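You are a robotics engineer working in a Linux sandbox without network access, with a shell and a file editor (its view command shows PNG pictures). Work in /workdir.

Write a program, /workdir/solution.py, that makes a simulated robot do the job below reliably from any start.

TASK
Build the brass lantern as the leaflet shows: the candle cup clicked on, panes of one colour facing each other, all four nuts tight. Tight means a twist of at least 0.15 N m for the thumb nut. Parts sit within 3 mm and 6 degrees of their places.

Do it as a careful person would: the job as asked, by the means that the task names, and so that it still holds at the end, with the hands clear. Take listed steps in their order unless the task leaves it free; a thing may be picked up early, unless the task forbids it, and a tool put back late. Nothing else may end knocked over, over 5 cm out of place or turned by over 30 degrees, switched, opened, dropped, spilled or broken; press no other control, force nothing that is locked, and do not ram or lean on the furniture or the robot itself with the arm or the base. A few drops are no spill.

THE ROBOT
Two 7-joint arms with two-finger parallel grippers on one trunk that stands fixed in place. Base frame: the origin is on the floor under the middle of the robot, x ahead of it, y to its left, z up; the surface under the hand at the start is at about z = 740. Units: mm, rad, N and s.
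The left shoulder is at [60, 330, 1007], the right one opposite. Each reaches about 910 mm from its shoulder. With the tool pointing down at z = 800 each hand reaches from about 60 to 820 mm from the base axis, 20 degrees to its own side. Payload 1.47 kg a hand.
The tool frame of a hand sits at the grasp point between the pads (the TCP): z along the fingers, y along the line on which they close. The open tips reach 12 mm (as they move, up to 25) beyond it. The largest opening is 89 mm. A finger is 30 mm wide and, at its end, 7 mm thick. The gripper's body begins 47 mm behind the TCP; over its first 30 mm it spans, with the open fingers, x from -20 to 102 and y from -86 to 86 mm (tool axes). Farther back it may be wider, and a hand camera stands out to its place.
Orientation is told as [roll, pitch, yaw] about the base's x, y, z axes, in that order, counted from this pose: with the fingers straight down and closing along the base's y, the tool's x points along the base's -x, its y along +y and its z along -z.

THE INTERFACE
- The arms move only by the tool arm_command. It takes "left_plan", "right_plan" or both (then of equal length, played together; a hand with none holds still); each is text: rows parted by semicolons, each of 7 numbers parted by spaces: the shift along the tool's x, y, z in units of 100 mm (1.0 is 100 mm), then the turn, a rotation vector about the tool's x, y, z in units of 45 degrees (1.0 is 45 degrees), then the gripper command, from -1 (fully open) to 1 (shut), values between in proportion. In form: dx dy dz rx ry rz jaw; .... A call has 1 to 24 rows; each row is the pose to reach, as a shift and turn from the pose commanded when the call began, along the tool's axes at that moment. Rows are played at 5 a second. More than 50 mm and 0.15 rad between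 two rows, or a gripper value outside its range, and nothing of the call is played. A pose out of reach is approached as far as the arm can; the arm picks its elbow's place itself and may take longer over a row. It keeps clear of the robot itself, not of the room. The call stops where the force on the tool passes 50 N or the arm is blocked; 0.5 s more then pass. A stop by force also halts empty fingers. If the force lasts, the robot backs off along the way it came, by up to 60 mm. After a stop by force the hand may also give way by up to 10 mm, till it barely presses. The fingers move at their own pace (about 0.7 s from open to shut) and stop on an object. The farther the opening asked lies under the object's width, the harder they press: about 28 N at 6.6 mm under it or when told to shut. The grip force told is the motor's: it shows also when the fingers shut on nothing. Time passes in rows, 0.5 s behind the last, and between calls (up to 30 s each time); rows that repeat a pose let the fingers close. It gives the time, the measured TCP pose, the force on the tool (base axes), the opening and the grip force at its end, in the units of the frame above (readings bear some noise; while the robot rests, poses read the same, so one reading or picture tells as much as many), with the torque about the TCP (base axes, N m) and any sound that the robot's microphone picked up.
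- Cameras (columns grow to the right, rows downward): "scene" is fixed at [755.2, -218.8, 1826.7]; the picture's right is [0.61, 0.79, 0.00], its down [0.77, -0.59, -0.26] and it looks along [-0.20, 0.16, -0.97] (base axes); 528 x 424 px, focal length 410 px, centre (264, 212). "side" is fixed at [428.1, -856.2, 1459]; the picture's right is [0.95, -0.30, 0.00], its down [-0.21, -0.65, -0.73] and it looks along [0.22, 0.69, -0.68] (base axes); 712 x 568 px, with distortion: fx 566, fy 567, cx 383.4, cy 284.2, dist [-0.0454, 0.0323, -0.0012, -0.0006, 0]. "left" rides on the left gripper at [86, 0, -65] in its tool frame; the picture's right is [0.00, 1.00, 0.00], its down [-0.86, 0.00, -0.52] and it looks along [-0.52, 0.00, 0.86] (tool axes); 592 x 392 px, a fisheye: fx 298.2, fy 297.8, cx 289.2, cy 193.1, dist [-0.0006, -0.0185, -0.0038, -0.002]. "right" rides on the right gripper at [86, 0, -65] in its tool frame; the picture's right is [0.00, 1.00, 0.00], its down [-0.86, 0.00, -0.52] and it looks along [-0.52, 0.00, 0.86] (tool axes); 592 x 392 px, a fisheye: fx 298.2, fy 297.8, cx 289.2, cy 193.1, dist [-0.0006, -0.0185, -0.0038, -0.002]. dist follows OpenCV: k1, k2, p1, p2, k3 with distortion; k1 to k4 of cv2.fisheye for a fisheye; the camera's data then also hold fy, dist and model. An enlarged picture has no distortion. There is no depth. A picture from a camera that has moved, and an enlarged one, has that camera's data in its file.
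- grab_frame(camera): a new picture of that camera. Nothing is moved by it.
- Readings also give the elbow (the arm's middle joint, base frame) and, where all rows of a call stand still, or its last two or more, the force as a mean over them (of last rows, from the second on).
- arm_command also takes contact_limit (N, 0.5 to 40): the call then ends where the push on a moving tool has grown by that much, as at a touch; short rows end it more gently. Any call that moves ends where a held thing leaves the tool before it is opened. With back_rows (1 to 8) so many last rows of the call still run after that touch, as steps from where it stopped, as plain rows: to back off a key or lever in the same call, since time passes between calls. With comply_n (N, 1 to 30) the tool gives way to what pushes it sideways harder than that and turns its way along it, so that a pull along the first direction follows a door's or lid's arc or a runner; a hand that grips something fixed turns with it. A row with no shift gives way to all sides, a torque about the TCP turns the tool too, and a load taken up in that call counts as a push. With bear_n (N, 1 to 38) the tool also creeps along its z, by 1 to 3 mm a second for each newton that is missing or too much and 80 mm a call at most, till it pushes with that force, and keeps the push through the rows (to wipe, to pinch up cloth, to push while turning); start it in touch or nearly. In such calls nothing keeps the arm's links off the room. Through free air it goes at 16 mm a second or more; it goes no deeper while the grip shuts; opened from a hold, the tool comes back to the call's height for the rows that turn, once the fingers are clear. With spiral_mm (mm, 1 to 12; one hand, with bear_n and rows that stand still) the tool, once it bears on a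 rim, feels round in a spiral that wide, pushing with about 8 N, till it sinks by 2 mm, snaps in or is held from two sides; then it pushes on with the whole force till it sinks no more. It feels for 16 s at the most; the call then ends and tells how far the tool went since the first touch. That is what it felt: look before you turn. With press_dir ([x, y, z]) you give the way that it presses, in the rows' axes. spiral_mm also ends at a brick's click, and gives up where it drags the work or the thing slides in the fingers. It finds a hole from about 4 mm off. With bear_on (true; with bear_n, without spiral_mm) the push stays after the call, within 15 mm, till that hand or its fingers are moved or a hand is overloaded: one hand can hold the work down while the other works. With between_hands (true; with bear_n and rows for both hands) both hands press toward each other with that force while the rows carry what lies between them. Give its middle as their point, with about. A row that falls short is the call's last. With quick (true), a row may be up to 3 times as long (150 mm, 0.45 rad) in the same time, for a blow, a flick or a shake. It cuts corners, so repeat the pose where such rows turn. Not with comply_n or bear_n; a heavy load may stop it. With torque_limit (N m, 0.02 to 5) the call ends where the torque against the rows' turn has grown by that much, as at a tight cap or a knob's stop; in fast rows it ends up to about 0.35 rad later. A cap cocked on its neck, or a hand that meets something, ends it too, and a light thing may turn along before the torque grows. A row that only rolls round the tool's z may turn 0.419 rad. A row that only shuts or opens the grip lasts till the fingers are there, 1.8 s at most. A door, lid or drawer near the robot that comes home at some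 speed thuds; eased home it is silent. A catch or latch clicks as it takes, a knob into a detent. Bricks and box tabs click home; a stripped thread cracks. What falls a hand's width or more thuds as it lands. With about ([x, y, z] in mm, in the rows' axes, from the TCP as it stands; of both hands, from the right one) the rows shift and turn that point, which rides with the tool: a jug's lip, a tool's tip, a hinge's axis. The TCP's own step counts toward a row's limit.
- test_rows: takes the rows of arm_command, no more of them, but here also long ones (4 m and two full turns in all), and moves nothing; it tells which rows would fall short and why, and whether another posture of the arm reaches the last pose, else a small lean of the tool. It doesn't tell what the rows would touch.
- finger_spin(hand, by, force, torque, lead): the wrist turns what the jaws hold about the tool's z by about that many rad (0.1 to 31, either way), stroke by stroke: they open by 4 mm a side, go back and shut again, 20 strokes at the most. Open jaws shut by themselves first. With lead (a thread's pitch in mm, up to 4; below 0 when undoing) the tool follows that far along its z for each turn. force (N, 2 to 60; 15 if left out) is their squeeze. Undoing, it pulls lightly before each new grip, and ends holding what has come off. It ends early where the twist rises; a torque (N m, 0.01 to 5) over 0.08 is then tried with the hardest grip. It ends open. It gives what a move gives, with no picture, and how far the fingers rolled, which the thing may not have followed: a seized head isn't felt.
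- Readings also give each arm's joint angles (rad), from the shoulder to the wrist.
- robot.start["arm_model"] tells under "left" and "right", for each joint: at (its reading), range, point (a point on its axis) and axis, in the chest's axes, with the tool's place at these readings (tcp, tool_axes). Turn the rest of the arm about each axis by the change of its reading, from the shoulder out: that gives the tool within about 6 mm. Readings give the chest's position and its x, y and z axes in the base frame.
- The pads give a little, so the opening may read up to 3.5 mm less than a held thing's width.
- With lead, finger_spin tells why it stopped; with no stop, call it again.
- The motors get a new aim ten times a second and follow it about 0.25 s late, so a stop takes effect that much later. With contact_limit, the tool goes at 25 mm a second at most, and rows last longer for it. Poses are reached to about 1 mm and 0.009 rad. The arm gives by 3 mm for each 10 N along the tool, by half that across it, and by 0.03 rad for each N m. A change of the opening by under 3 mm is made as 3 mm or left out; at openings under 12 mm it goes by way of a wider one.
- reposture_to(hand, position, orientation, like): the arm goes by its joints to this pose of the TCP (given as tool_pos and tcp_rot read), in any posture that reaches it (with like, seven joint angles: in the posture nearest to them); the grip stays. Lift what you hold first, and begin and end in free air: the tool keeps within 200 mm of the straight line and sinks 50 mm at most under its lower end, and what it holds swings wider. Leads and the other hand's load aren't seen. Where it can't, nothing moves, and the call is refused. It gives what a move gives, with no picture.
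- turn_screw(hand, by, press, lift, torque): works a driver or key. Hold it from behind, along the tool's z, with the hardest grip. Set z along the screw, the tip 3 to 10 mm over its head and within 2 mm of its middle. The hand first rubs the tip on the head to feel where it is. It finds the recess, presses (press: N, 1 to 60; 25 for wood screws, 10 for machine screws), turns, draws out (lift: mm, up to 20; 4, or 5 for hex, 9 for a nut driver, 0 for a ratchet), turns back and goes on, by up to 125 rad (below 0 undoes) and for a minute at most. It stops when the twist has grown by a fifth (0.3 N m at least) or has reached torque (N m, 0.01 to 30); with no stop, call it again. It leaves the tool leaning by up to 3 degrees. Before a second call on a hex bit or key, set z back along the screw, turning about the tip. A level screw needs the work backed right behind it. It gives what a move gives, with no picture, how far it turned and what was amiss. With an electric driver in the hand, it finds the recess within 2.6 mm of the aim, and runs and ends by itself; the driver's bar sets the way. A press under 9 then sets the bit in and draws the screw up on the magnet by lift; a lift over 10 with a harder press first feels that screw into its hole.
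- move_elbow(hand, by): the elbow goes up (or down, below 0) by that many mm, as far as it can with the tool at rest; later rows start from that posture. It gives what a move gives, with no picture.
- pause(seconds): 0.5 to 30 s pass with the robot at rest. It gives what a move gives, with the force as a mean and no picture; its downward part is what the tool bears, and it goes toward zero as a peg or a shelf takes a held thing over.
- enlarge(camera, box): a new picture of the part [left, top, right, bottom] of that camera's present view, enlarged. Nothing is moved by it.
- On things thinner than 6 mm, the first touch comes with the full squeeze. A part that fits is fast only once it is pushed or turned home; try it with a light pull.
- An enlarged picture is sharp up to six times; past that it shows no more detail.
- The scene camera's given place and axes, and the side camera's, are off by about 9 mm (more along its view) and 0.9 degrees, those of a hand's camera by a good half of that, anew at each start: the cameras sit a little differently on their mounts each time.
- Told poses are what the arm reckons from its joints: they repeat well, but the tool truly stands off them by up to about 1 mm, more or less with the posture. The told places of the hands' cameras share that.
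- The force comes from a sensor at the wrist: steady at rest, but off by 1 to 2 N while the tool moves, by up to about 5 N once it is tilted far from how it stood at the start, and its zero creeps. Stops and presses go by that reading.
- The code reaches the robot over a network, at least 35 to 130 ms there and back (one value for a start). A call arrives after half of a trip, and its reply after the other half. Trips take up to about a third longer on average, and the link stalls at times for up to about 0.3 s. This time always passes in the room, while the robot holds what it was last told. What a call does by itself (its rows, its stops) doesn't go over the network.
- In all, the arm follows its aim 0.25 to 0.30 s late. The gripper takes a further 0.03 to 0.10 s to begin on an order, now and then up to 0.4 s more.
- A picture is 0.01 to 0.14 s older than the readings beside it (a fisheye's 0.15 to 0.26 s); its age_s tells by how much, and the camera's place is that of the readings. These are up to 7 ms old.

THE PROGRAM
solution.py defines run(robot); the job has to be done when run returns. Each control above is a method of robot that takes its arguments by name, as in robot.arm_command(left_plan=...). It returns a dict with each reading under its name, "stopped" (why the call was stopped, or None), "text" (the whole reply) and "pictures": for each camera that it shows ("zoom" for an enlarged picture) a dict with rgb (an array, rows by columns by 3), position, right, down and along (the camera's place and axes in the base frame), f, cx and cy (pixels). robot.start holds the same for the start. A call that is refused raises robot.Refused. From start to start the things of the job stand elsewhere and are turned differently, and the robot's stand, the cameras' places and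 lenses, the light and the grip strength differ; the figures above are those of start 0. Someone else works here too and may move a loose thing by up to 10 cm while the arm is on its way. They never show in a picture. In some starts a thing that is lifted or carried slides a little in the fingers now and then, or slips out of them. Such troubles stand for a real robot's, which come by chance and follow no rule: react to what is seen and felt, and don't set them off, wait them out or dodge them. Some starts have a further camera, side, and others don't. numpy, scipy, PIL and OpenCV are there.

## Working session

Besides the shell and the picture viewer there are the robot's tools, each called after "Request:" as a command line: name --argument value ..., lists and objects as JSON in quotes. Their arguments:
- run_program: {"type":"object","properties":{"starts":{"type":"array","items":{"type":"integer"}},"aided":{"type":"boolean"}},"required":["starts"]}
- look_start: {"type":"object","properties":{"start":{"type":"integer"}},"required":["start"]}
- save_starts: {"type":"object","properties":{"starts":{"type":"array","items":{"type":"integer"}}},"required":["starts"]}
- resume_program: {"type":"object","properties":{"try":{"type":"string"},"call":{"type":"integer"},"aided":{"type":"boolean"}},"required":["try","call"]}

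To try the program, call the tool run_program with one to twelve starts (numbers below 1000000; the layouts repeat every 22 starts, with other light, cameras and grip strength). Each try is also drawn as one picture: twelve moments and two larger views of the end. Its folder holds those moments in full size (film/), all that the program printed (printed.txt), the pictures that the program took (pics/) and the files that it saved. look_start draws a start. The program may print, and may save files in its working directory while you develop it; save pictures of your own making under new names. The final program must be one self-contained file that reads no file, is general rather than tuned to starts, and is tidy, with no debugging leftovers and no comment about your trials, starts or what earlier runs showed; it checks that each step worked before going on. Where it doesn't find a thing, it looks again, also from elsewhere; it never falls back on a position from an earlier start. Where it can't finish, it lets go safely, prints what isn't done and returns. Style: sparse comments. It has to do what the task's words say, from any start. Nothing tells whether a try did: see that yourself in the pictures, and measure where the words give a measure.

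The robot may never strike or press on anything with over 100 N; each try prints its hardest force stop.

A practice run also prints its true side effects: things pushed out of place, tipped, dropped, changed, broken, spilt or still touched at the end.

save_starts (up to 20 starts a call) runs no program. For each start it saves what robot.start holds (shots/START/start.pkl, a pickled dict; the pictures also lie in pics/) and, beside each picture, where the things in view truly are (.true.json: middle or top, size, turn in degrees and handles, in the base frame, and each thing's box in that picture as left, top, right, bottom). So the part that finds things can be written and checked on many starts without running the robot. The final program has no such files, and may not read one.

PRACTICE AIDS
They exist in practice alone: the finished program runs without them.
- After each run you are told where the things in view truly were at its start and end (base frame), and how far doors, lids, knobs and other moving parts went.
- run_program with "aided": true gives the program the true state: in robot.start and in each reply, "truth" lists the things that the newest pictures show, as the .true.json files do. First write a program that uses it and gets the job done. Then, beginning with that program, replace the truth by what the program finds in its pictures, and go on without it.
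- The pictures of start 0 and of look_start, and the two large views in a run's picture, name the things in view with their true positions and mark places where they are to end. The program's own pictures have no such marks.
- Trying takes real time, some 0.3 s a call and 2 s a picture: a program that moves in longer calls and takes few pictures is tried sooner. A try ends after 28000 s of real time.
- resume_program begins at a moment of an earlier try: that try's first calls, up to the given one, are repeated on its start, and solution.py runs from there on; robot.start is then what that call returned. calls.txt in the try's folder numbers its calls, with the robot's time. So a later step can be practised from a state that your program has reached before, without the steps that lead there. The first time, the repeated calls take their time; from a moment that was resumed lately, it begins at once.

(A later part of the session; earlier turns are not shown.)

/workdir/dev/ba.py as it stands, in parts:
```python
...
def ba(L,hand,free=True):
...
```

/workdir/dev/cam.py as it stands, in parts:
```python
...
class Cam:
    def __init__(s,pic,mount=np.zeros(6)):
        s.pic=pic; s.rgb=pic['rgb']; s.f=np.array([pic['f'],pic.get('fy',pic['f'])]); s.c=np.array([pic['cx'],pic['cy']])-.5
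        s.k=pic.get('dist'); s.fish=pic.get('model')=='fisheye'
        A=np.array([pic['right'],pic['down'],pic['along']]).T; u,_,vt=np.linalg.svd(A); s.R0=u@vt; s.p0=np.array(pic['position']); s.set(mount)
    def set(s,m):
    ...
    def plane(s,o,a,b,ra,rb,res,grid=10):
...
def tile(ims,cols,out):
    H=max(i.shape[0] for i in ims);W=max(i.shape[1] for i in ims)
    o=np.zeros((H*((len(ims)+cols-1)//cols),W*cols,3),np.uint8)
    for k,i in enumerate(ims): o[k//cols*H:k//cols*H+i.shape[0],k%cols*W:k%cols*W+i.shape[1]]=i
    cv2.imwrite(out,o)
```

View /workdir/v/a.png

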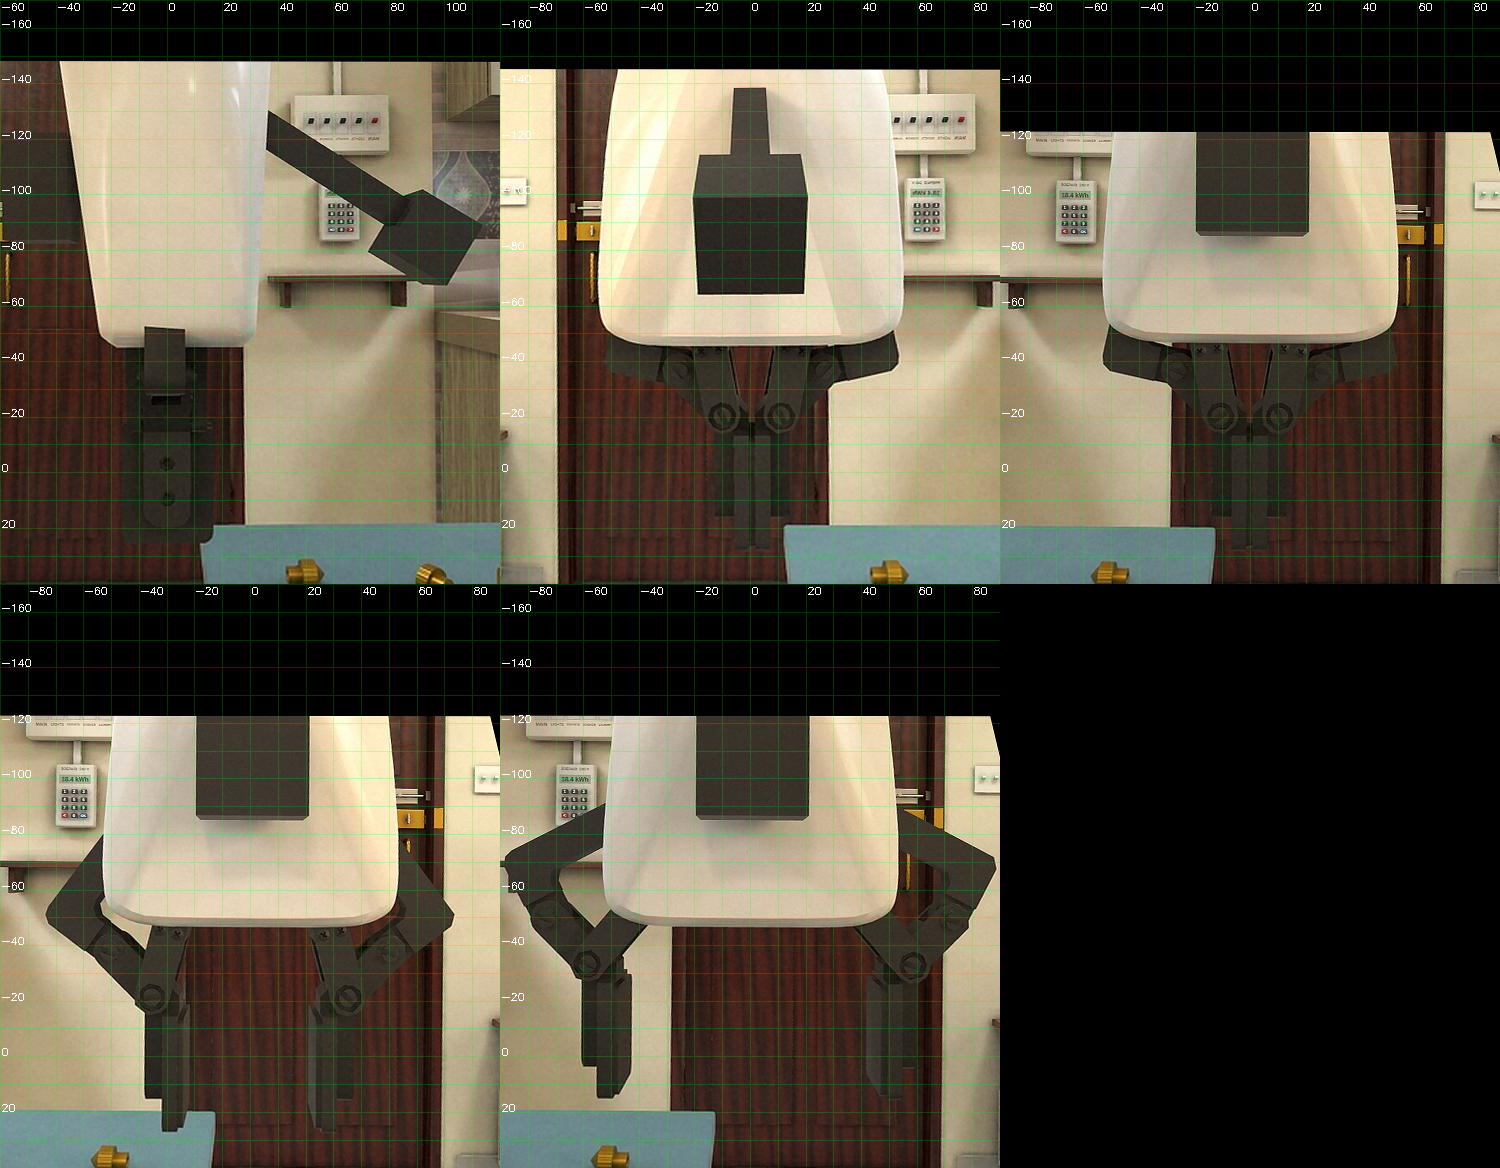

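```bash
cd /workdir; python3 - <<'E'
import sys; sys.path.insert(0,'dev')
from cam import *
L=pickle.load(open('runs/004_start1/log.pkl','rb')); M=pickle.load(open('runs/004_start1/mount.pkl','rb'))
C=[Cam(l['pic'],M[l['hand']]) for l in L]
def ax(d): d=np.radians(d); return np.array([np.cos(d),np.sin(d),0]),np.array([np.sin(d),-np.cos(d),0])
Z=np.array([0,0,-1.])
def face(c,P,ra,rb,res,g=5):
    d=np.array(P)-c.p; a=np.array([d[1],-d[0],0]); a/=np.linalg.norm(a)
    print('elev',np.degrees(np.arctan2(-d[2],np.hypot(d[0],d[1]))))
    return c.plane(P,a,Z,ra,rb,res,g)
ims=[]
ims.append(C[7].plane([692,-4,760],*ax(44),(-80,80),(-80,80),.3))
ims.append(C[13].plane([692,-4,760],*ax(44),(-80,80),(-80,80),.3))
ims.append(C[18].plane([682,-357,752],*ax(-113),(-80,80),(-80,80),.3))
ims.append(C[42].plane([609,193,749],ax(-93)[0],Z,(-60,60),(-80,20),.225,5))
ims.append(C[38].plane([544,196,749],ax(-93)[0],Z,(-60,60),(-80,20),.225,5))
ims.append(C[39].plane([547,316,749],ax(-93)[0],Z,(-60,60),(-90,10),.225,5))
tile(ims,3,'v/a.png')
tile([cv2.resize(C[i].rgb[...,::-1],(400,400),interpolation=cv2.INTER_AREA) for i in (10,14,16,20,21,23,24,26,27,28,40,43)],4,'v/b.png')
E
```

```text
(no output)
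```

View /workdir/v/a.png

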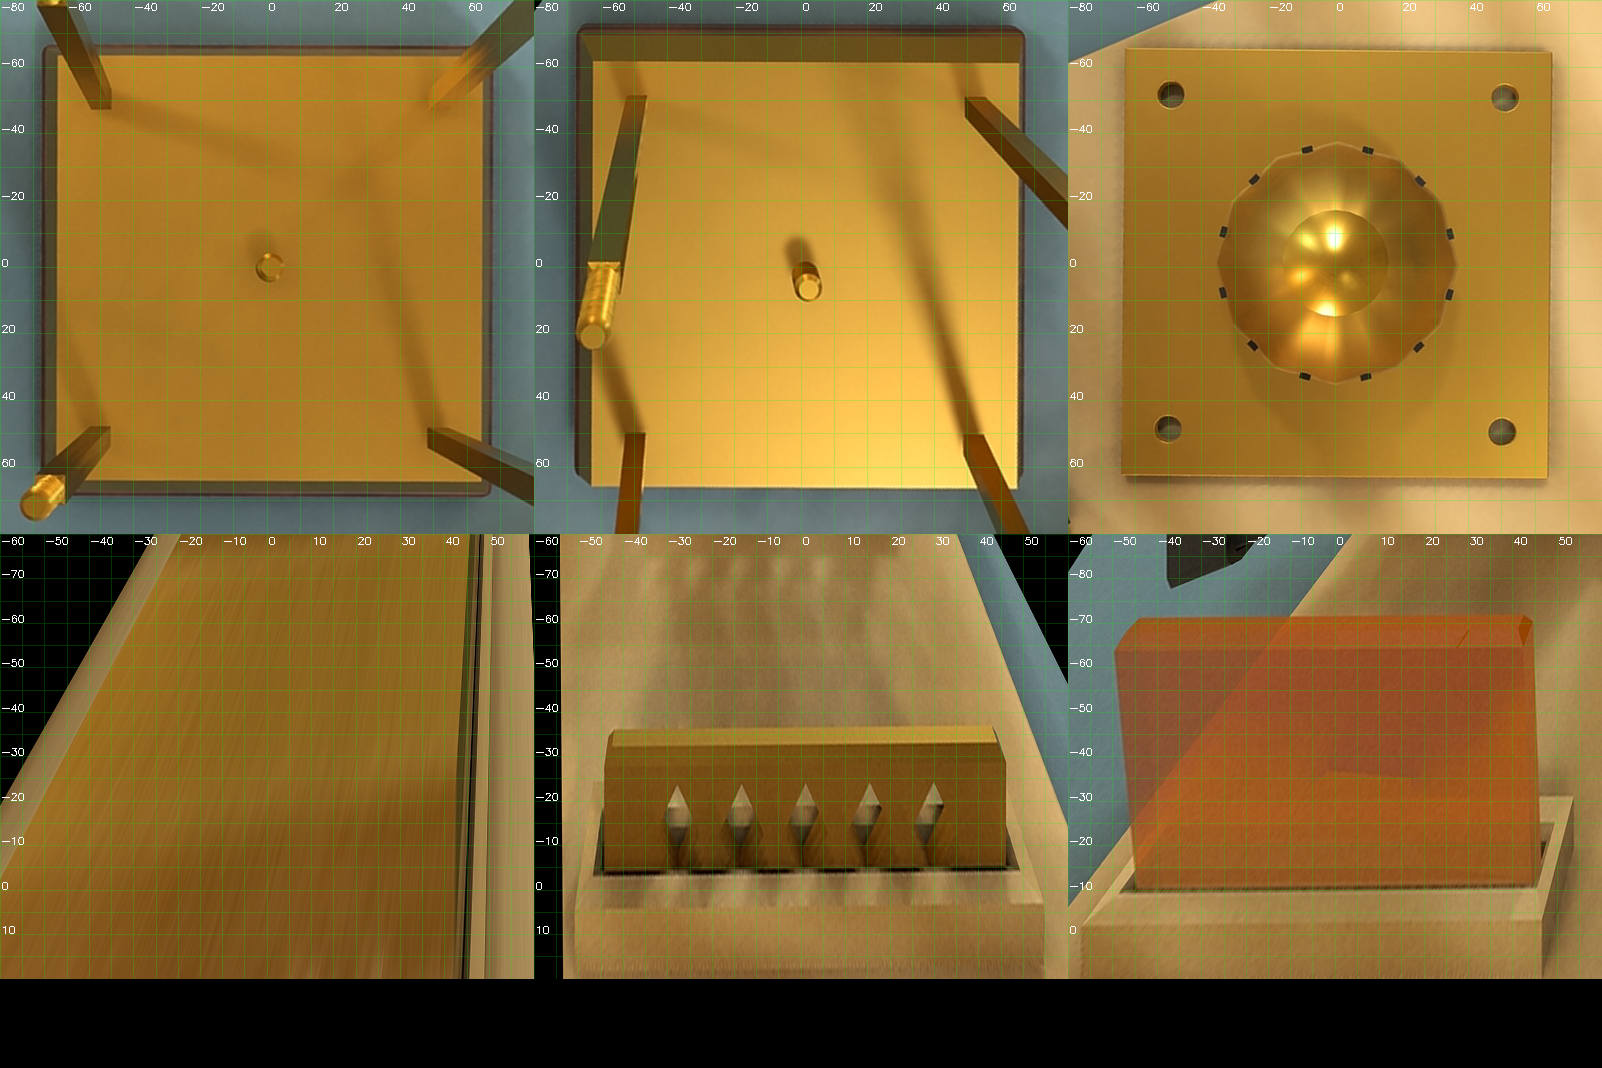

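View /workdir/v/b.png

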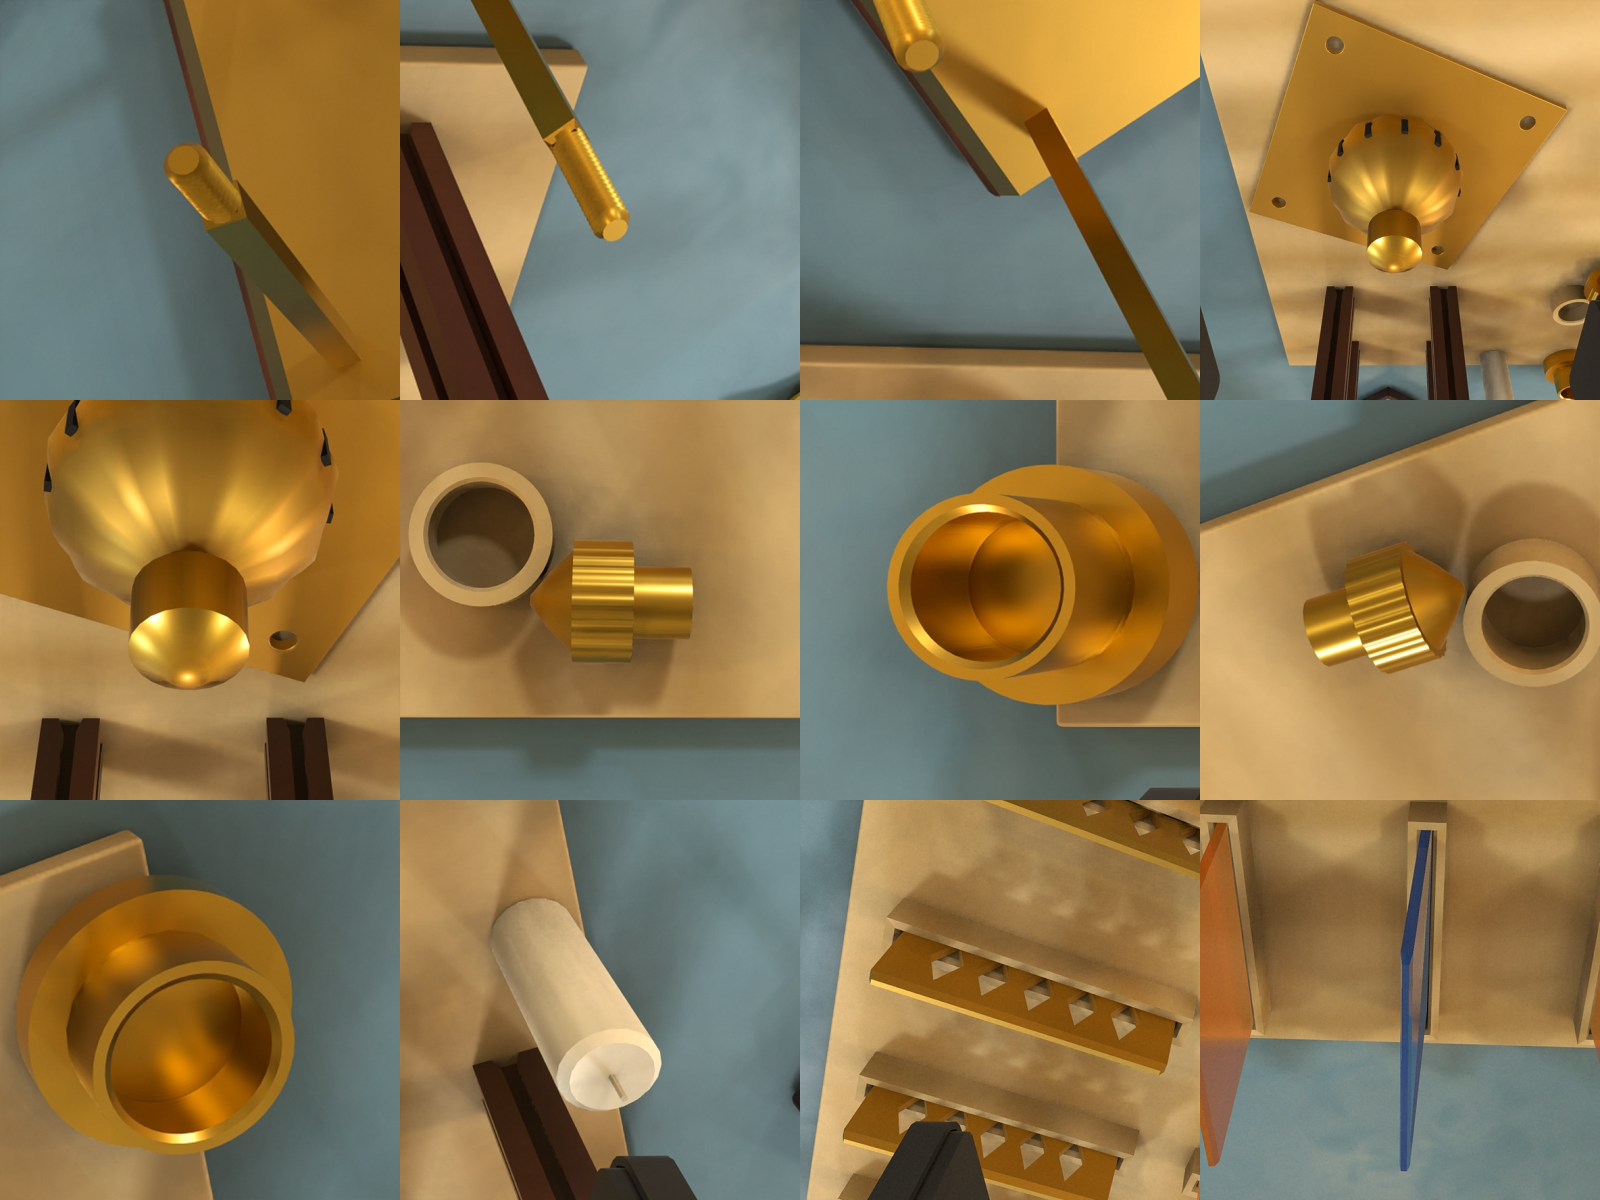

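```bash
mkdir -p /workdir/src; cd /workdir
cat > src/a_base.py <<'E'
"""Builds the brass lantern: cup, candle, posts, pierced panels, panes, roof, thumb nuts."""
import cv2
import numpy as np
from numpy.linalg import inv, norm
from scipy.optimize import least_squares
from scipy.spatial.transform import Rotation

TABLE = 740.0
BOARD = 749.0
X, Y, Z = np.eye(3)
DEG = np.pi / 180
RANDOM = np.random.default_rng(0)


# ---------------------------------------------------------------- geometry

def rot(vector):
    return Rotation.from_rotvec(vector).as_matrix()


def rotvec(R):
    return Rotation.from_matrix(R[:3, :3]).as_rotvec()


def frame(p=(0, 0, 0), R=np.eye(3)):
    T = np.eye(4)
    T[:3, :3], T[:3, 3] = R, p
    return T


def shift(x=0.0, y=0.0, z=0.0):
    return frame((x, y, z))


def turn(axis, angle):
    return frame(R=rot(axis * angle))


def apply(T, points):
    return np.asarray(points, float) @ T[:3, :3].T + T[:3, 3]


def unit(v):
    return v / (norm(v, axis=-1, keepdims=True) + 1e-12)


def wrap(angle, period=2 * np.pi):
    return (angle + period / 2) % period - period / 2


def heading(v):
    return np.arctan2(v[1], v[0])


def between(a, b):
    """The shortest rotation vector that takes direction a to direction b."""
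    axis = np.cross(a, b)
    return unit(axis) * np.arctan2(norm(axis), a @ b)


E
cat > src/b_shape.py <<'E'
# ---------------------------------------------------------------- shapes

class Shape:
    """Convex solids for hiding and clearance, and points on edges for fitting to pictures."""

    def __init__(self, spacing=1.5):
        self.spacing = spacing
        self.solids, self.rows = [], []

    def line(self, a, b, left, right=None, smooth=False):
        a, b = np.asarray(a, float), np.asarray(b, float)
        count = int(norm(b - a) / self.spacing + 0.37) + 1
        for t in (np.arange(count) + 0.5) / count:
            self.rows.append([*(a + (b - a) * t), *unit(b - a), *left, *(left if right is None else right), smooth])

    def loop(self, points, normal):
        for a, b in zip(points, np.roll(points, -1, 0)):
            self.line(a, b, normal)

    def stack(self, levels, edges=True):
        """A solid through a pile of polygons, each counter-clockwise seen from the next."""
        levels = np.asarray(levels, float)
        axis = unit(np.cross(levels[0, 1] - levels[0, 0], levels[0, 2] - levels[0, 1]))
        along = np.roll(levels, -1, 1) - levels
        faces = unit(np.cross(along[:-1], levels[1:] - levels[:-1]))
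        count = levels.shape[1]
        for low, high, sides in zip(levels, levels[1:], faces):
            if (high[0] - low[0]) @ axis > 0.01:
                step = max(1, count // 16)
                normals = np.vstack([sides[::step], -axis, axis])
                corners = np.vstack([low[::step], high[::step]])
                self.solids.append((normals, (np.vstack([low, high]) @ normals.T).max(0), corners))
        if edges:
            caps = np.concatenate([np.tile(-axis, (1, count, 1)), faces, np.tile(axis, (1, count, 1))])
            for i, level in enumerate(levels):
                for j in range(count):
                    under, over = caps[i, j], caps[i + 1, j]
                    self.line(level[j], level[j] + along[i, j], under, over, under @ over > 0.9)
                    if i < len(faces):
                        beside = faces[i, j - 1]
                        self.line(level[j], levels[i + 1, j], beside, over, beside @ over > 0.8)
        return self

    def lathe(self, profile, sides=32, at=(0, 0), edges=True):
        return self.stack([polygon(r, z, sides, at) for r, z in profile], edges)

    def box(self, low, high, edges=False):
        (a, b, c), (d, e, f) = np.minimum(low, high), np.maximum(low, high)
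        return self.stack([[(a, b, z), (d, b, z), (d, e, z), (a, e, z)] for z in (c, f)], edges)

    def done(self):
        rows = np.array(self.rows, float).reshape(-1, 13)
        self.points, self.tangents, self.left, self.right = (rows[:, i:i + 3] for i in (0, 3, 6, 9))
        self.smooth = rows[:, 12] > 0
        self.corners = np.vstack([solid[2] for solid in self.solids])
        self.middle = (self.corners.min(0) + self.corners.max(0)) / 2
        self.radius = norm(self.corners - self.middle, axis=1).max()
        return self

    def hides(self, eye, points):
        hidden = np.zeros(len(points), bool)
        for normals, offsets, _ in self.solids:
            gap = offsets - 0.15 - normals @ eye
            rate = (points - eye) @ normals.T
            with np.errstate(divide="ignore", invalid="ignore"):
                t = gap / rate
            enter = np.where(rate < 0, t, 0).max(1)
            hidden |= np.maximum(enter, 0) < np.minimum(np.where(rate > 0, t, 1).min(1), 1)
        return hidden

    def distance(self, points):
        return np.min([(points @ normals.T - offsets).max(1) for normals, offsets, _ in self.solids], 0)


def polygon(r, z, sides=32, at=(0, 0)):
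    angles = (np.arange(sides) + 0.5) * 2 * np.pi / sides
    r = r / np.cos(np.pi / sides) if sides == 4 else r
    return np.c_[at[0] + r * np.cos(angles), at[1] + r * np.sin(angles), np.full(sides, z)]


E
cat > src/d_fit.py <<'E'
# ---------------------------------------------------------------- pictures

LENS_TILT = 31.2 * DEG
LENS = frame((86, 0, -65), np.array([[0, 1, 0], [-np.cos(LENS_TILT), 0, -np.sin(LENS_TILT)],
                                     [-np.sin(LENS_TILT), 0, np.cos(LENS_TILT)]]).T)


class View:
    """A hand camera's picture; mount is the camera's true place relative to its told one."""

    def __init__(self, picture, mount, opening=89.0):
        self.rgb = np.ascontiguousarray(picture["rgb"])
        self.focal = np.array([picture["f"], picture.get("fy", picture["f"])])
        self.centre = np.array([picture["cx"], picture["cy"]]) - 0.5
        self.dist = picture["dist"] if picture.get("model") == "fisheye" else None
        u, _, vt = np.linalg.svd(np.array([picture["right"], picture["down"], picture["along"]]).T)
        self.told = frame(picture["position"], u @ vt)
        self.tool = self.told @ inv(LENS)
        self.pose = self.told @ mount
        self.opening = opening
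        self.maps = {}

    @property
    def eye(self):
        return self.pose[:3, 3]

    def bend(self, angle):
        return 1 + angle ** 2 * np.polyval(self.dist[::-1], angle ** 2)

    def project(self, points):
        v = (points - self.eye) @ self.pose[:3, :3]
        if self.dist is None:
            return v[..., :2] / np.maximum(v[..., 2:], 1e-3) * self.focal + self.centre
        r = np.hypot(v[..., :1], v[..., 1:2]) + 1e-9
        angle = np.minimum(np.arctan2(r, v[..., 2:]), 1.4)
        return v[..., :2] / r * angle * self.bend(angle) * self.focal + self.centre

    def rays(self, pixels):
        """Directions in the camera's axes."""
        x = (pixels - self.centre) / self.focal
        if self.dist is None:
            return unit(np.c_[x, np.ones(len(x))])
        angle = r = norm(x, axis=1, keepdims=True)
        for _ in range(10):
            angle = r / self.bend(angle)
        return np.c_[unit(x) * np.sin(angle), np.cos(angle)]

    def inside(self, pixels, margin=3):
        within = ((pixels > margin) & (pixels < np.array(self.rgb.shape[1::-1]) - 1 - margin)).all(-1)
        return within if self.dist is None else within & (norm(pixels - self.centre, axis=-1) < 0.97 * self.focal[0])

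    def image(self, level):
        if level not in self.maps:
            self.maps[level] = (cv2.pyrDown(self.image(level - 1)) if level
                                else cv2.GaussianBlur(self.rgb.astype(np.float32), (0, 0), 0.7))
        return self.maps[level]

    def grain(self, level):
        """Edge direction per pixel, as a doubled angle whose length saturates with contrast."""
        if ("grain", level) not in self.maps:
            gx, gy = (cv2.Sobel(self.image(level), cv2.CV_32F, *d, scale=1 / 8) for d in ((1, 0), (0, 1)))
            xx, xy, yy = (gx * gx).sum(2), (gx * gy).sum(2), (gy * gy).sum(2)
            field = np.dstack([xx - yy, 2 * xy]) / (xx + yy + 60)[..., None]
            self.maps["grain", level] = cv2.GaussianBlur(field, (0, 0), 0.6)
        return self.maps["grain", level]


def lookup(image, pixels):
    flat = pixels.astype(np.float32).reshape(len(pixels), -1, 2)
    values = cv2.remap(image, flat, None, cv2.INTER_LINEAR, borderMode=cv2.BORDER_REPLICATE)
    return values.reshape(pixels.shape[:-1] + image.shape[2:])


class Edges:
    """The edge points of a shape that a view shows, and how they move when the shape does."""

    def __init__(self, view, shape, pose, others=(), most=400):
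        self.view = view
        eye = apply(inv(pose), view.eye)
        sight = eye - shape.points
        left, right = (sight * shape.left).sum(1) > 0, (sight * shape.right).sum(1) > 0
        index = np.flatnonzero(np.where(shape.smooth, left ^ right, left | right))
        points = apply(pose, shape.points[index])
        pixels = view.project(points)
        step = view.project(points + 0.1 * shape.tangents[index] @ pose[:3, :3].T) - pixels
        keep = np.flatnonzero(view.inside(pixels))
        length = np.cumsum(norm(step[keep], axis=1))
        if len(keep):
            stride = max(length[-1] / most, np.percentile(np.diff(length, prepend=0), 80))
            keep = keep[np.diff(length // stride, prepend=-1) > 0]
        keep = keep[~shape.hides(eye, shape.points[index[keep]])]
        self.whole = len(keep)
        for other, where in others:
            if len(keep):
                back = inv(where)
                keep = keep[~other.hides(apply(back, view.eye), apply(back, points[keep]))]
        self.index, self.points, self.pixels = index[keep], points[keep], pixels[keep]
        self.along = unit(step[keep])
        self.across = self.along[:, ::-1] * [1, -1]
        self.rate = np.stack([view.project(self.points + 0.1 * a) - self.pixels for a in (X, Y, Z)], 2) / 0.1
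        self.scale = np.median(norm(self.rate, axis=(1, 2))) / 2 ** 0.5 if len(keep) else 1.0

    def motion(self, pivot):
        """Pixel shift per step along, and per turn about, the axes of the pivot frame."""
        swing = np.cross((self.points - pivot[:3, 3])[:, None], self.rate)
        return np.concatenate([self.rate @ pivot[:3, :3], swing @ pivot[:3, :3]], 2)

    def level(self, blur):
        return int(np.clip(np.round(np.log2(blur * self.scale)), 0, 4))

    def agreement(self, blur, pixels=None):
        level = self.level(blur)
        field = lookup(self.view.grain(level), (self.pixels[None] if pixels is None else pixels) / 2 ** level)
        nx, ny = self.across.T
        return field[..., 0] * (nx * nx - ny * ny) + field[..., 1] * (2 * nx * ny)

    def offsets(self, reach):
        """Signed pixel distances to the likeliest edge across each point, and a trust in each."""
        level = self.level(reach / 4)
        size = 2 ** level
        reach = max(reach * self.scale / size, 1.5)
        steps = np.arange(-np.ceil(reach) - 2, np.ceil(reach) + 2.1, 0.5)
        grid = (self.pixels[:, None, None] / size + steps[:, None, None] * self.across[:, None, None]
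                + np.array([-1.5, 0, 1.5])[:, None] * self.along[:, None, None])
        profile = lookup(self.view.image(level), grid).mean(2)
        slope = norm(profile[:, 2:] - profile[:, :-2], axis=2)
        before, middle, after = slope[:, :-2], slope[:, 1:-1], slope[:, 2:]
        steps = steps[2:-2]
        trust = middle ** 2 / (middle ** 2 + 36) * ((middle >= before) & (middle > after))
        merit = trust * middle ** 0.25 * np.exp(-(steps / reach) ** 2)
        best = np.arange(len(merit)), merit.argmax(1)
        fine = 0.25 * (after[best] - before[best]) / np.maximum(2 * middle[best] - before[best] - after[best], 1e-6)
        return (steps[best[1]] + np.clip(fine, -0.5, 0.5)) * size, trust[best]


class Fit:
    """Fits a shape's pose to views. spread: the prior's deviations along and about the pivot's axes."""

    def __init__(self, shape, pose, views, others, spread, pivot=None):
        self.shape, self.views, self.others = shape, views, others
        self.spread = np.array(spread, float) * [1, 1, 1, DEG, DEG, DEG]
        self.pivot = frame(apply(pose, shape.middle)) if pivot is None else pivot
        self.first, self.step = pose, np.zeros(6)
        self.score = 0.0

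    @property
    def pose(self):
        return self.pivot @ frame(self.step[:3], rot(self.step[3:])) @ inv(self.pivot) @ self.first

    def edges(self, most):
        found = [Edges(v, self.shape, self.pose, o, most) for v, o in zip(self.views, self.others)]
        pivot = self.pivot @ shift(*self.step[:3])
        return [(e, e.motion(pivot)) for e in found if len(e.index) > 5]

    def search(self, blur, count=1200):
        """Random search over the prior's range, narrowing round the best few."""
        edges = self.edges(160)
        if not edges:
            return self
        width = np.minimum(2.5 * self.spread, 1e3)
        fine = np.minimum(self.spread, blur * np.r_[1, 1, 1, [1.5 / self.shape.radius] * 3])
        tries = RANDOM.uniform(-1, 1, (count, 6)) * width - self.step
        tries[0] = 0
        for blur, width in ((blur, fine), (blur / 2, fine / 2), (blur / 3, fine / 4), (blur / 4, fine)):
            score = sum(e.agreement(blur, e.pixels + (m @ tries.T).transpose(2, 0, 1)).sum(1) for e, m in edges)
            score /= sum(len(e.index) for e, _ in edges)
            score -= 0.003 * (((self.step + tries) / (self.spread + 1e-9)) ** 2).sum(1)
            best = tries[np.argsort(-score)[:12]]
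            tries = np.vstack([best, np.repeat(best, 24, 0) + RANDOM.normal(size=(288, 6)) * width])
        self.step, self.score = self.step + best[0], score.max()
        return self

    def refine(self, reaches=(1.5, 1.0, 0.6, 0.4)):
        for reach in reaches:
            rows, misses, trusts = [], [], []
            for e, motion in self.edges(500):
                offset, trust = e.offsets(reach)
                noise = 0.4 + 0.25 * reach * e.scale
                rows.append((e.across[:, :, None] * motion).sum(1) * self.spread / noise)
                misses.append(offset / noise)
                trusts.append(trust)
            if not rows:
                self.score = 0.0
                return self
            rows, misses, trusts = np.vstack(rows), np.concatenate(misses), np.concatenate(trusts)
            now, change = self.step / (self.spread + 1e-12), np.zeros(6)
            for _ in range(6):
                weight = 0.25 * trusts / (1 + (misses - rows @ change) ** 2 / 2) ** 2
                normal = rows.T @ (rows * weight[:, None]) + np.eye(6)
                change = np.linalg.solve(normal, rows.T @ (weight * misses) - now)
            self.step = self.step + change * self.spread
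            self.doubt = np.sqrt(np.diag(inv(normal))) * self.spread
        edges = [e for e, _ in self.edges(500)]
        self.score = np.concatenate([e.agreement(0.3)[0] for e in edges] or [[0.0]]).mean()
        return self


E
cat > dev/dims.py <<'E'
import sys,pickle; sys.path.insert(0,'/workdir/dev')
from cam import tile
for f in ('a_base','b_shape','d_fit'): exec(open(f'/workdir/src/{f}.py').read())
def draw(view,items,others=(),size=None):
    im=view.rgb[...,::-1].copy()
    for shape,pose in items:
        e=Edges(view,shape,pose,others,900)
        for u in e.pixels: cv2.circle(im,(int(u[0]*16),int(u[1]*16)),10,(0,255,0),-1,cv2.LINE_AA,4)
    return cv2.resize(im,(size,size*im.shape[0]//im.shape[1]),interpolation=cv2.INTER_AREA) if size else im
def dims(make,d,pose,views,fixed=(),others=None,spread=(3,3,.3,.1,.1,3),reaches=(2,1.5,1,1,.6,.6,.4,.4)):
    others=others or [[]]*len(views)
    d=dict(d); keys=[k for k in d if k not in fixed]
    pose=Fit(make(**d),pose,views,others,spread).search(2).refine().pose
    poses=[pose]*len(views); V=len(views); K=len(keys)
    for reach in reaches:
        s=make(**d); dP=[]
        for k in keys:
            for h in (.002,-.002):
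                s2=make(**{**d,k:d[k]+h})
                if len(s2.points)==len(s.points): break
            dP.append((s2.points-s.points)/h)
        dP=np.array(dP); A=[];b=[];w=[]
        for i,v in enumerate(views):
            e=Edges(v,s,poses[i],others[i],1500); off,tr=e.offsets(reach); nz=.4+.25*reach*e.scale
            m=(e.across[:,:,None]*e.motion(frame(apply(poses[i],s.middle)))).sum(1)
            g=(e.across[:,:,None]*e.rate).sum(1)@poses[i][:3,:3]
            J=np.zeros((len(off),K+6+6*V)); J[:,:K]=(dP[:,e.index]*g).sum(2).T; J[:,K:K+6]=m; J[:,K+6+6*i:K+12+6*i]=m
            A.append(J/nz);b.append(off/nz);w.append(tr)
        A=np.vstack(A);b=np.concatenate(b);w=np.concatenate(w)
        pr=np.r_[[.5]*K,np.array(spread)*[1,1,1,DEG,DEG,DEG]+1e-6,np.tile([.1,.1,.1,.0003,.0003,.0003],V)]
        x=np.zeros(len(pr))
        for _ in range(8):
            W=w/(1+(b-A@x)**2/2)**2; N=A.T@(A*W[:,None])+np.diag(pr**-2.); x=np.linalg.solve(N,A.T@(W*b))
        for k,dx in zip(keys,x): d[k]+=dx
        for i in range(V):
            t=x[K:K+6]+x[K+6+6*i:K+12+6*i]; c=frame(apply(poses[i],s.middle)); poses[i]=c@frame(t[:3],rot(t[3:]))@inv(c)@poses[i]
    sd=np.sqrt(np.diag(inv(N)))
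    print(make.__name__,{k:'%.2f(%.2f)'%(d[k],e) for k,e in zip(keys,sd)}); print('  ',[ (np.round(p[:3,3],1).tolist(),round(heading(p[:3,0])/DEG,1)) for p in poses])
    return make(**d),poses
E
cat > dev/d1.py <<'E'
exec(open('/workdir/dev/dims.py').read())
L=pickle.load(open('runs/004_start1/log.pkl','rb')); M=pickle.load(open('runs/004_start1/mount.pkl','rb'))
V=[View(l['pic'],frame(M[l['hand']][:3],rot(M[l['hand']][3:]))) for l in L]
C4=[(50,50),(-50,50),(-50,-50),(50,-50)]
def foot(a,za,b,zb,c,zc,rod,zr,rt,zt,rc,top,rs,zs,rs2,zs2,p):
    s=Shape(2); s.lathe([(a,1.),(a,za)],4); s.lathe([(b,zb),(c,zc)],4)
    for at in np.array(C4)*p/50:
        s.lathe([(rod,zc),(rod,zr)],4,at); s.lathe([(rt,zr),(rt,zt),(rc,top)],16,at)
    return s.lathe([(rs,zc),(rs,zs),(rs2,zs2)],16).done()
def cup(r,h,r2,h2,ri,ri2,hi):
    s=Shape().lathe([(r,0),(r,h)]).lathe([(r2,h),(r2,h2)]); s.loop(polygon(ri,h2),Z); return s.done()
def candle(r,h,r2,h2): return Shape().lathe([(r,1.5),(r,h),(r2,h2)]).done()
def nut(rn,hn,rh,hh,rc,hc,rt): return Shape().lathe([(rn,0),(rn,hn)]).lathe([(rh,hn),(rh,hh)]).lathe([(rc,hh),(rt,hc)]).done()
def ring(r,h,ri):
    s=Shape().lathe([(r,0),(r,h)]); s.loop(polygon(ri,h),Z); return s.done()
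def roof(a,t,rh,p,rd,hd,r1,r2,r3,rk,hk0,hk,top):
    s=Shape(2).lathe([(a,0),(a,t)],4)
    for at in np.array(C4)*p/50: s.loop(polygon(rh,t,16,at),Z)
    s.stack([polygon(r,z,12)@rot(Z*15*DEG) for r,z in [(rd,t),(rd,hd),(r1,26),(r2,36),(r3,44)]])
    return s.lathe([(rk,hk0),(rk,hk),(1,top)]).done()
ims=[]
def go(make,d,pose,idx,show,**k):
    s,P=dims(make,d,pose,[V[i] for i in idx],**k)
    for i in show: ims.append(draw(V[i],[(s,P[idx.index(i)])],size=530))
go(foot,dict(a=70,za=5,b=68,zb=6,c=64,zc=20,rod=3,zr=130,rt=3,zt=151,rc=2,top=152,rs=3.7,zs=27,rs2=2.6,zs2=28,p=50),shift(692,-4,740)@turn(Z,44*DEG),[7,9,10,11,13,14,15,16,36],[13,14,16],fixed=('top',))
go(cup,dict(r=19,h=8,r2=14,h2=27,ri=12.2,ri2=11,hi=1),shift(544,-155,749),[24,27],[24],fixed=('h2','ri2','hi'),spread=(3,3,.3,.1,.1,0))
go(candle,dict(r=10.5,h=53,r2=9,h2=55),shift(605,-163,749),[28,25,22,20],[28],spread=(3,3,.01,.1,.1,0))
go(nut,dict(rn=7,hn=12,rh=12,hh=24,rc=11,hc=32,rt=1),shift(548,-283,761)@turn(X,-90*DEG),[23,26],[23,26],spread=(6,6,1,2,0,4))
go(roof,dict(a=64,t=3,rh=4,p=50,rd=34,hd=16,r1=30,r2=22,r3=11,rk=11,hk0=44,hk=66,top=74),shift(682,-357,749)@turn(Z,-113*DEG),[18,20,21,17,19],[20,21],fixed=('top',))
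tile(ims,3,'v/a.png')
E
python3 dev/d1.py
```

```text
foot {'a': '70.58(0.03)', 'za': '3.93(0.11)', 'b': '70.59(0.03)', 'zb': '3.91(0.11)', 'c': '63.30(0.03)', 'zc': '23.27(0.08)', 'rod': '3.02(0.01)', 'zr': '131.67(0.05)', 'rt': '3.03(0.01)', 'zt': '150.41(0.05)', 'rc': '2.03(0.01)', 'rs': '4.06(0.02)', 'zs': '31.21(0.10)', 'rs2': '3.43(0.50)', 'zs2': '29.71(0.50)', 'p': '50.21(0.02)'}
   [([692.8, -4.2, 739.1], np.float64(43.8)), ([693.6, -3.8, 739.8], np.float64(43.8)), ([693.4, -3.7, 740.0], np.float64(43.8)), ([693.6, -3.9, 739.9], np.float64(43.8)), ([693.5, -4.2, 739.2], np.float64(43.8)), ([693.2, -3.7, 739.5], np.float64(43.8)), ([693.2, -3.9, 739.7], np.float64(43.8)), ([693.2, -3.8, 739.6], np.float64(43.8)), ([691.8, -5.0, 741.3], np.float64(43.7))]
cup {'r': '19.02(0.02)', 'h': '10.07(0.06)', 'r2': '13.51(0.02)', 'ri': '11.88(0.02)'}
   [([544.6, -155.4, 749.5], np.float64(0.0)), ([545.5, -154.6, 749.4], np.float64(0.0))]
candle {'r': '10.54(0.02)', 'h': '57.38(0.13)', 'r2': '8.54(0.03)', 'h2': '59.49(0.13)'}
   [([606.8, -162.7, 749.2], np.float64(0.0)), ([606.6, -162.9, 749.3], np.float64(0.0)), ([605.8, -162.9, 748.7], np.float64(-0.0)), ([606.6, -162.9, 748.9], np.float64(0.0))]
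nut {'rn': '6.98(0.04)', 'hn': '12.18(0.06)', 'rh': '12.17(0.04)', 'hh': '24.31(0.06)', 'rc': '12.32(0.10)', 'hc': '33.40(0.06)', 'rt': '0.16(0.08)'}
   [([546.5, -281.8, 760.0], np.float64(-1.4)), ([546.8, -281.5, 760.3], np.float64(-1.4))]
roof {'a': '63.35(0.04)', 't': '3.74(0.06)', 'rh': '3.89(0.02)', 'p': '49.53(0.03)', 'rd': '33.16(0.05)', 'hd': '18.38(0.46)', 'r1': '32.31(0.03)', 'r2': '24.07(0.10)', 'r3': '11.34(0.41)', 'rk': '11.88(0.02)', 'hk0': '44.44(0.12)', 'hk': '67.26(0.05)'}
   [([682.8, -357.9, 751.5], np.float64(-113.5)), ([682.6, -358.2, 750.8], np.float64(-113.5)), ([682.7, -358.2, 750.8], np.float64(-113.5)), ([682.9, -357.7, 751.1], np.float64(-113.5)), ([682.7, -358.2, 750.5], np.float64(-113.5))]
```

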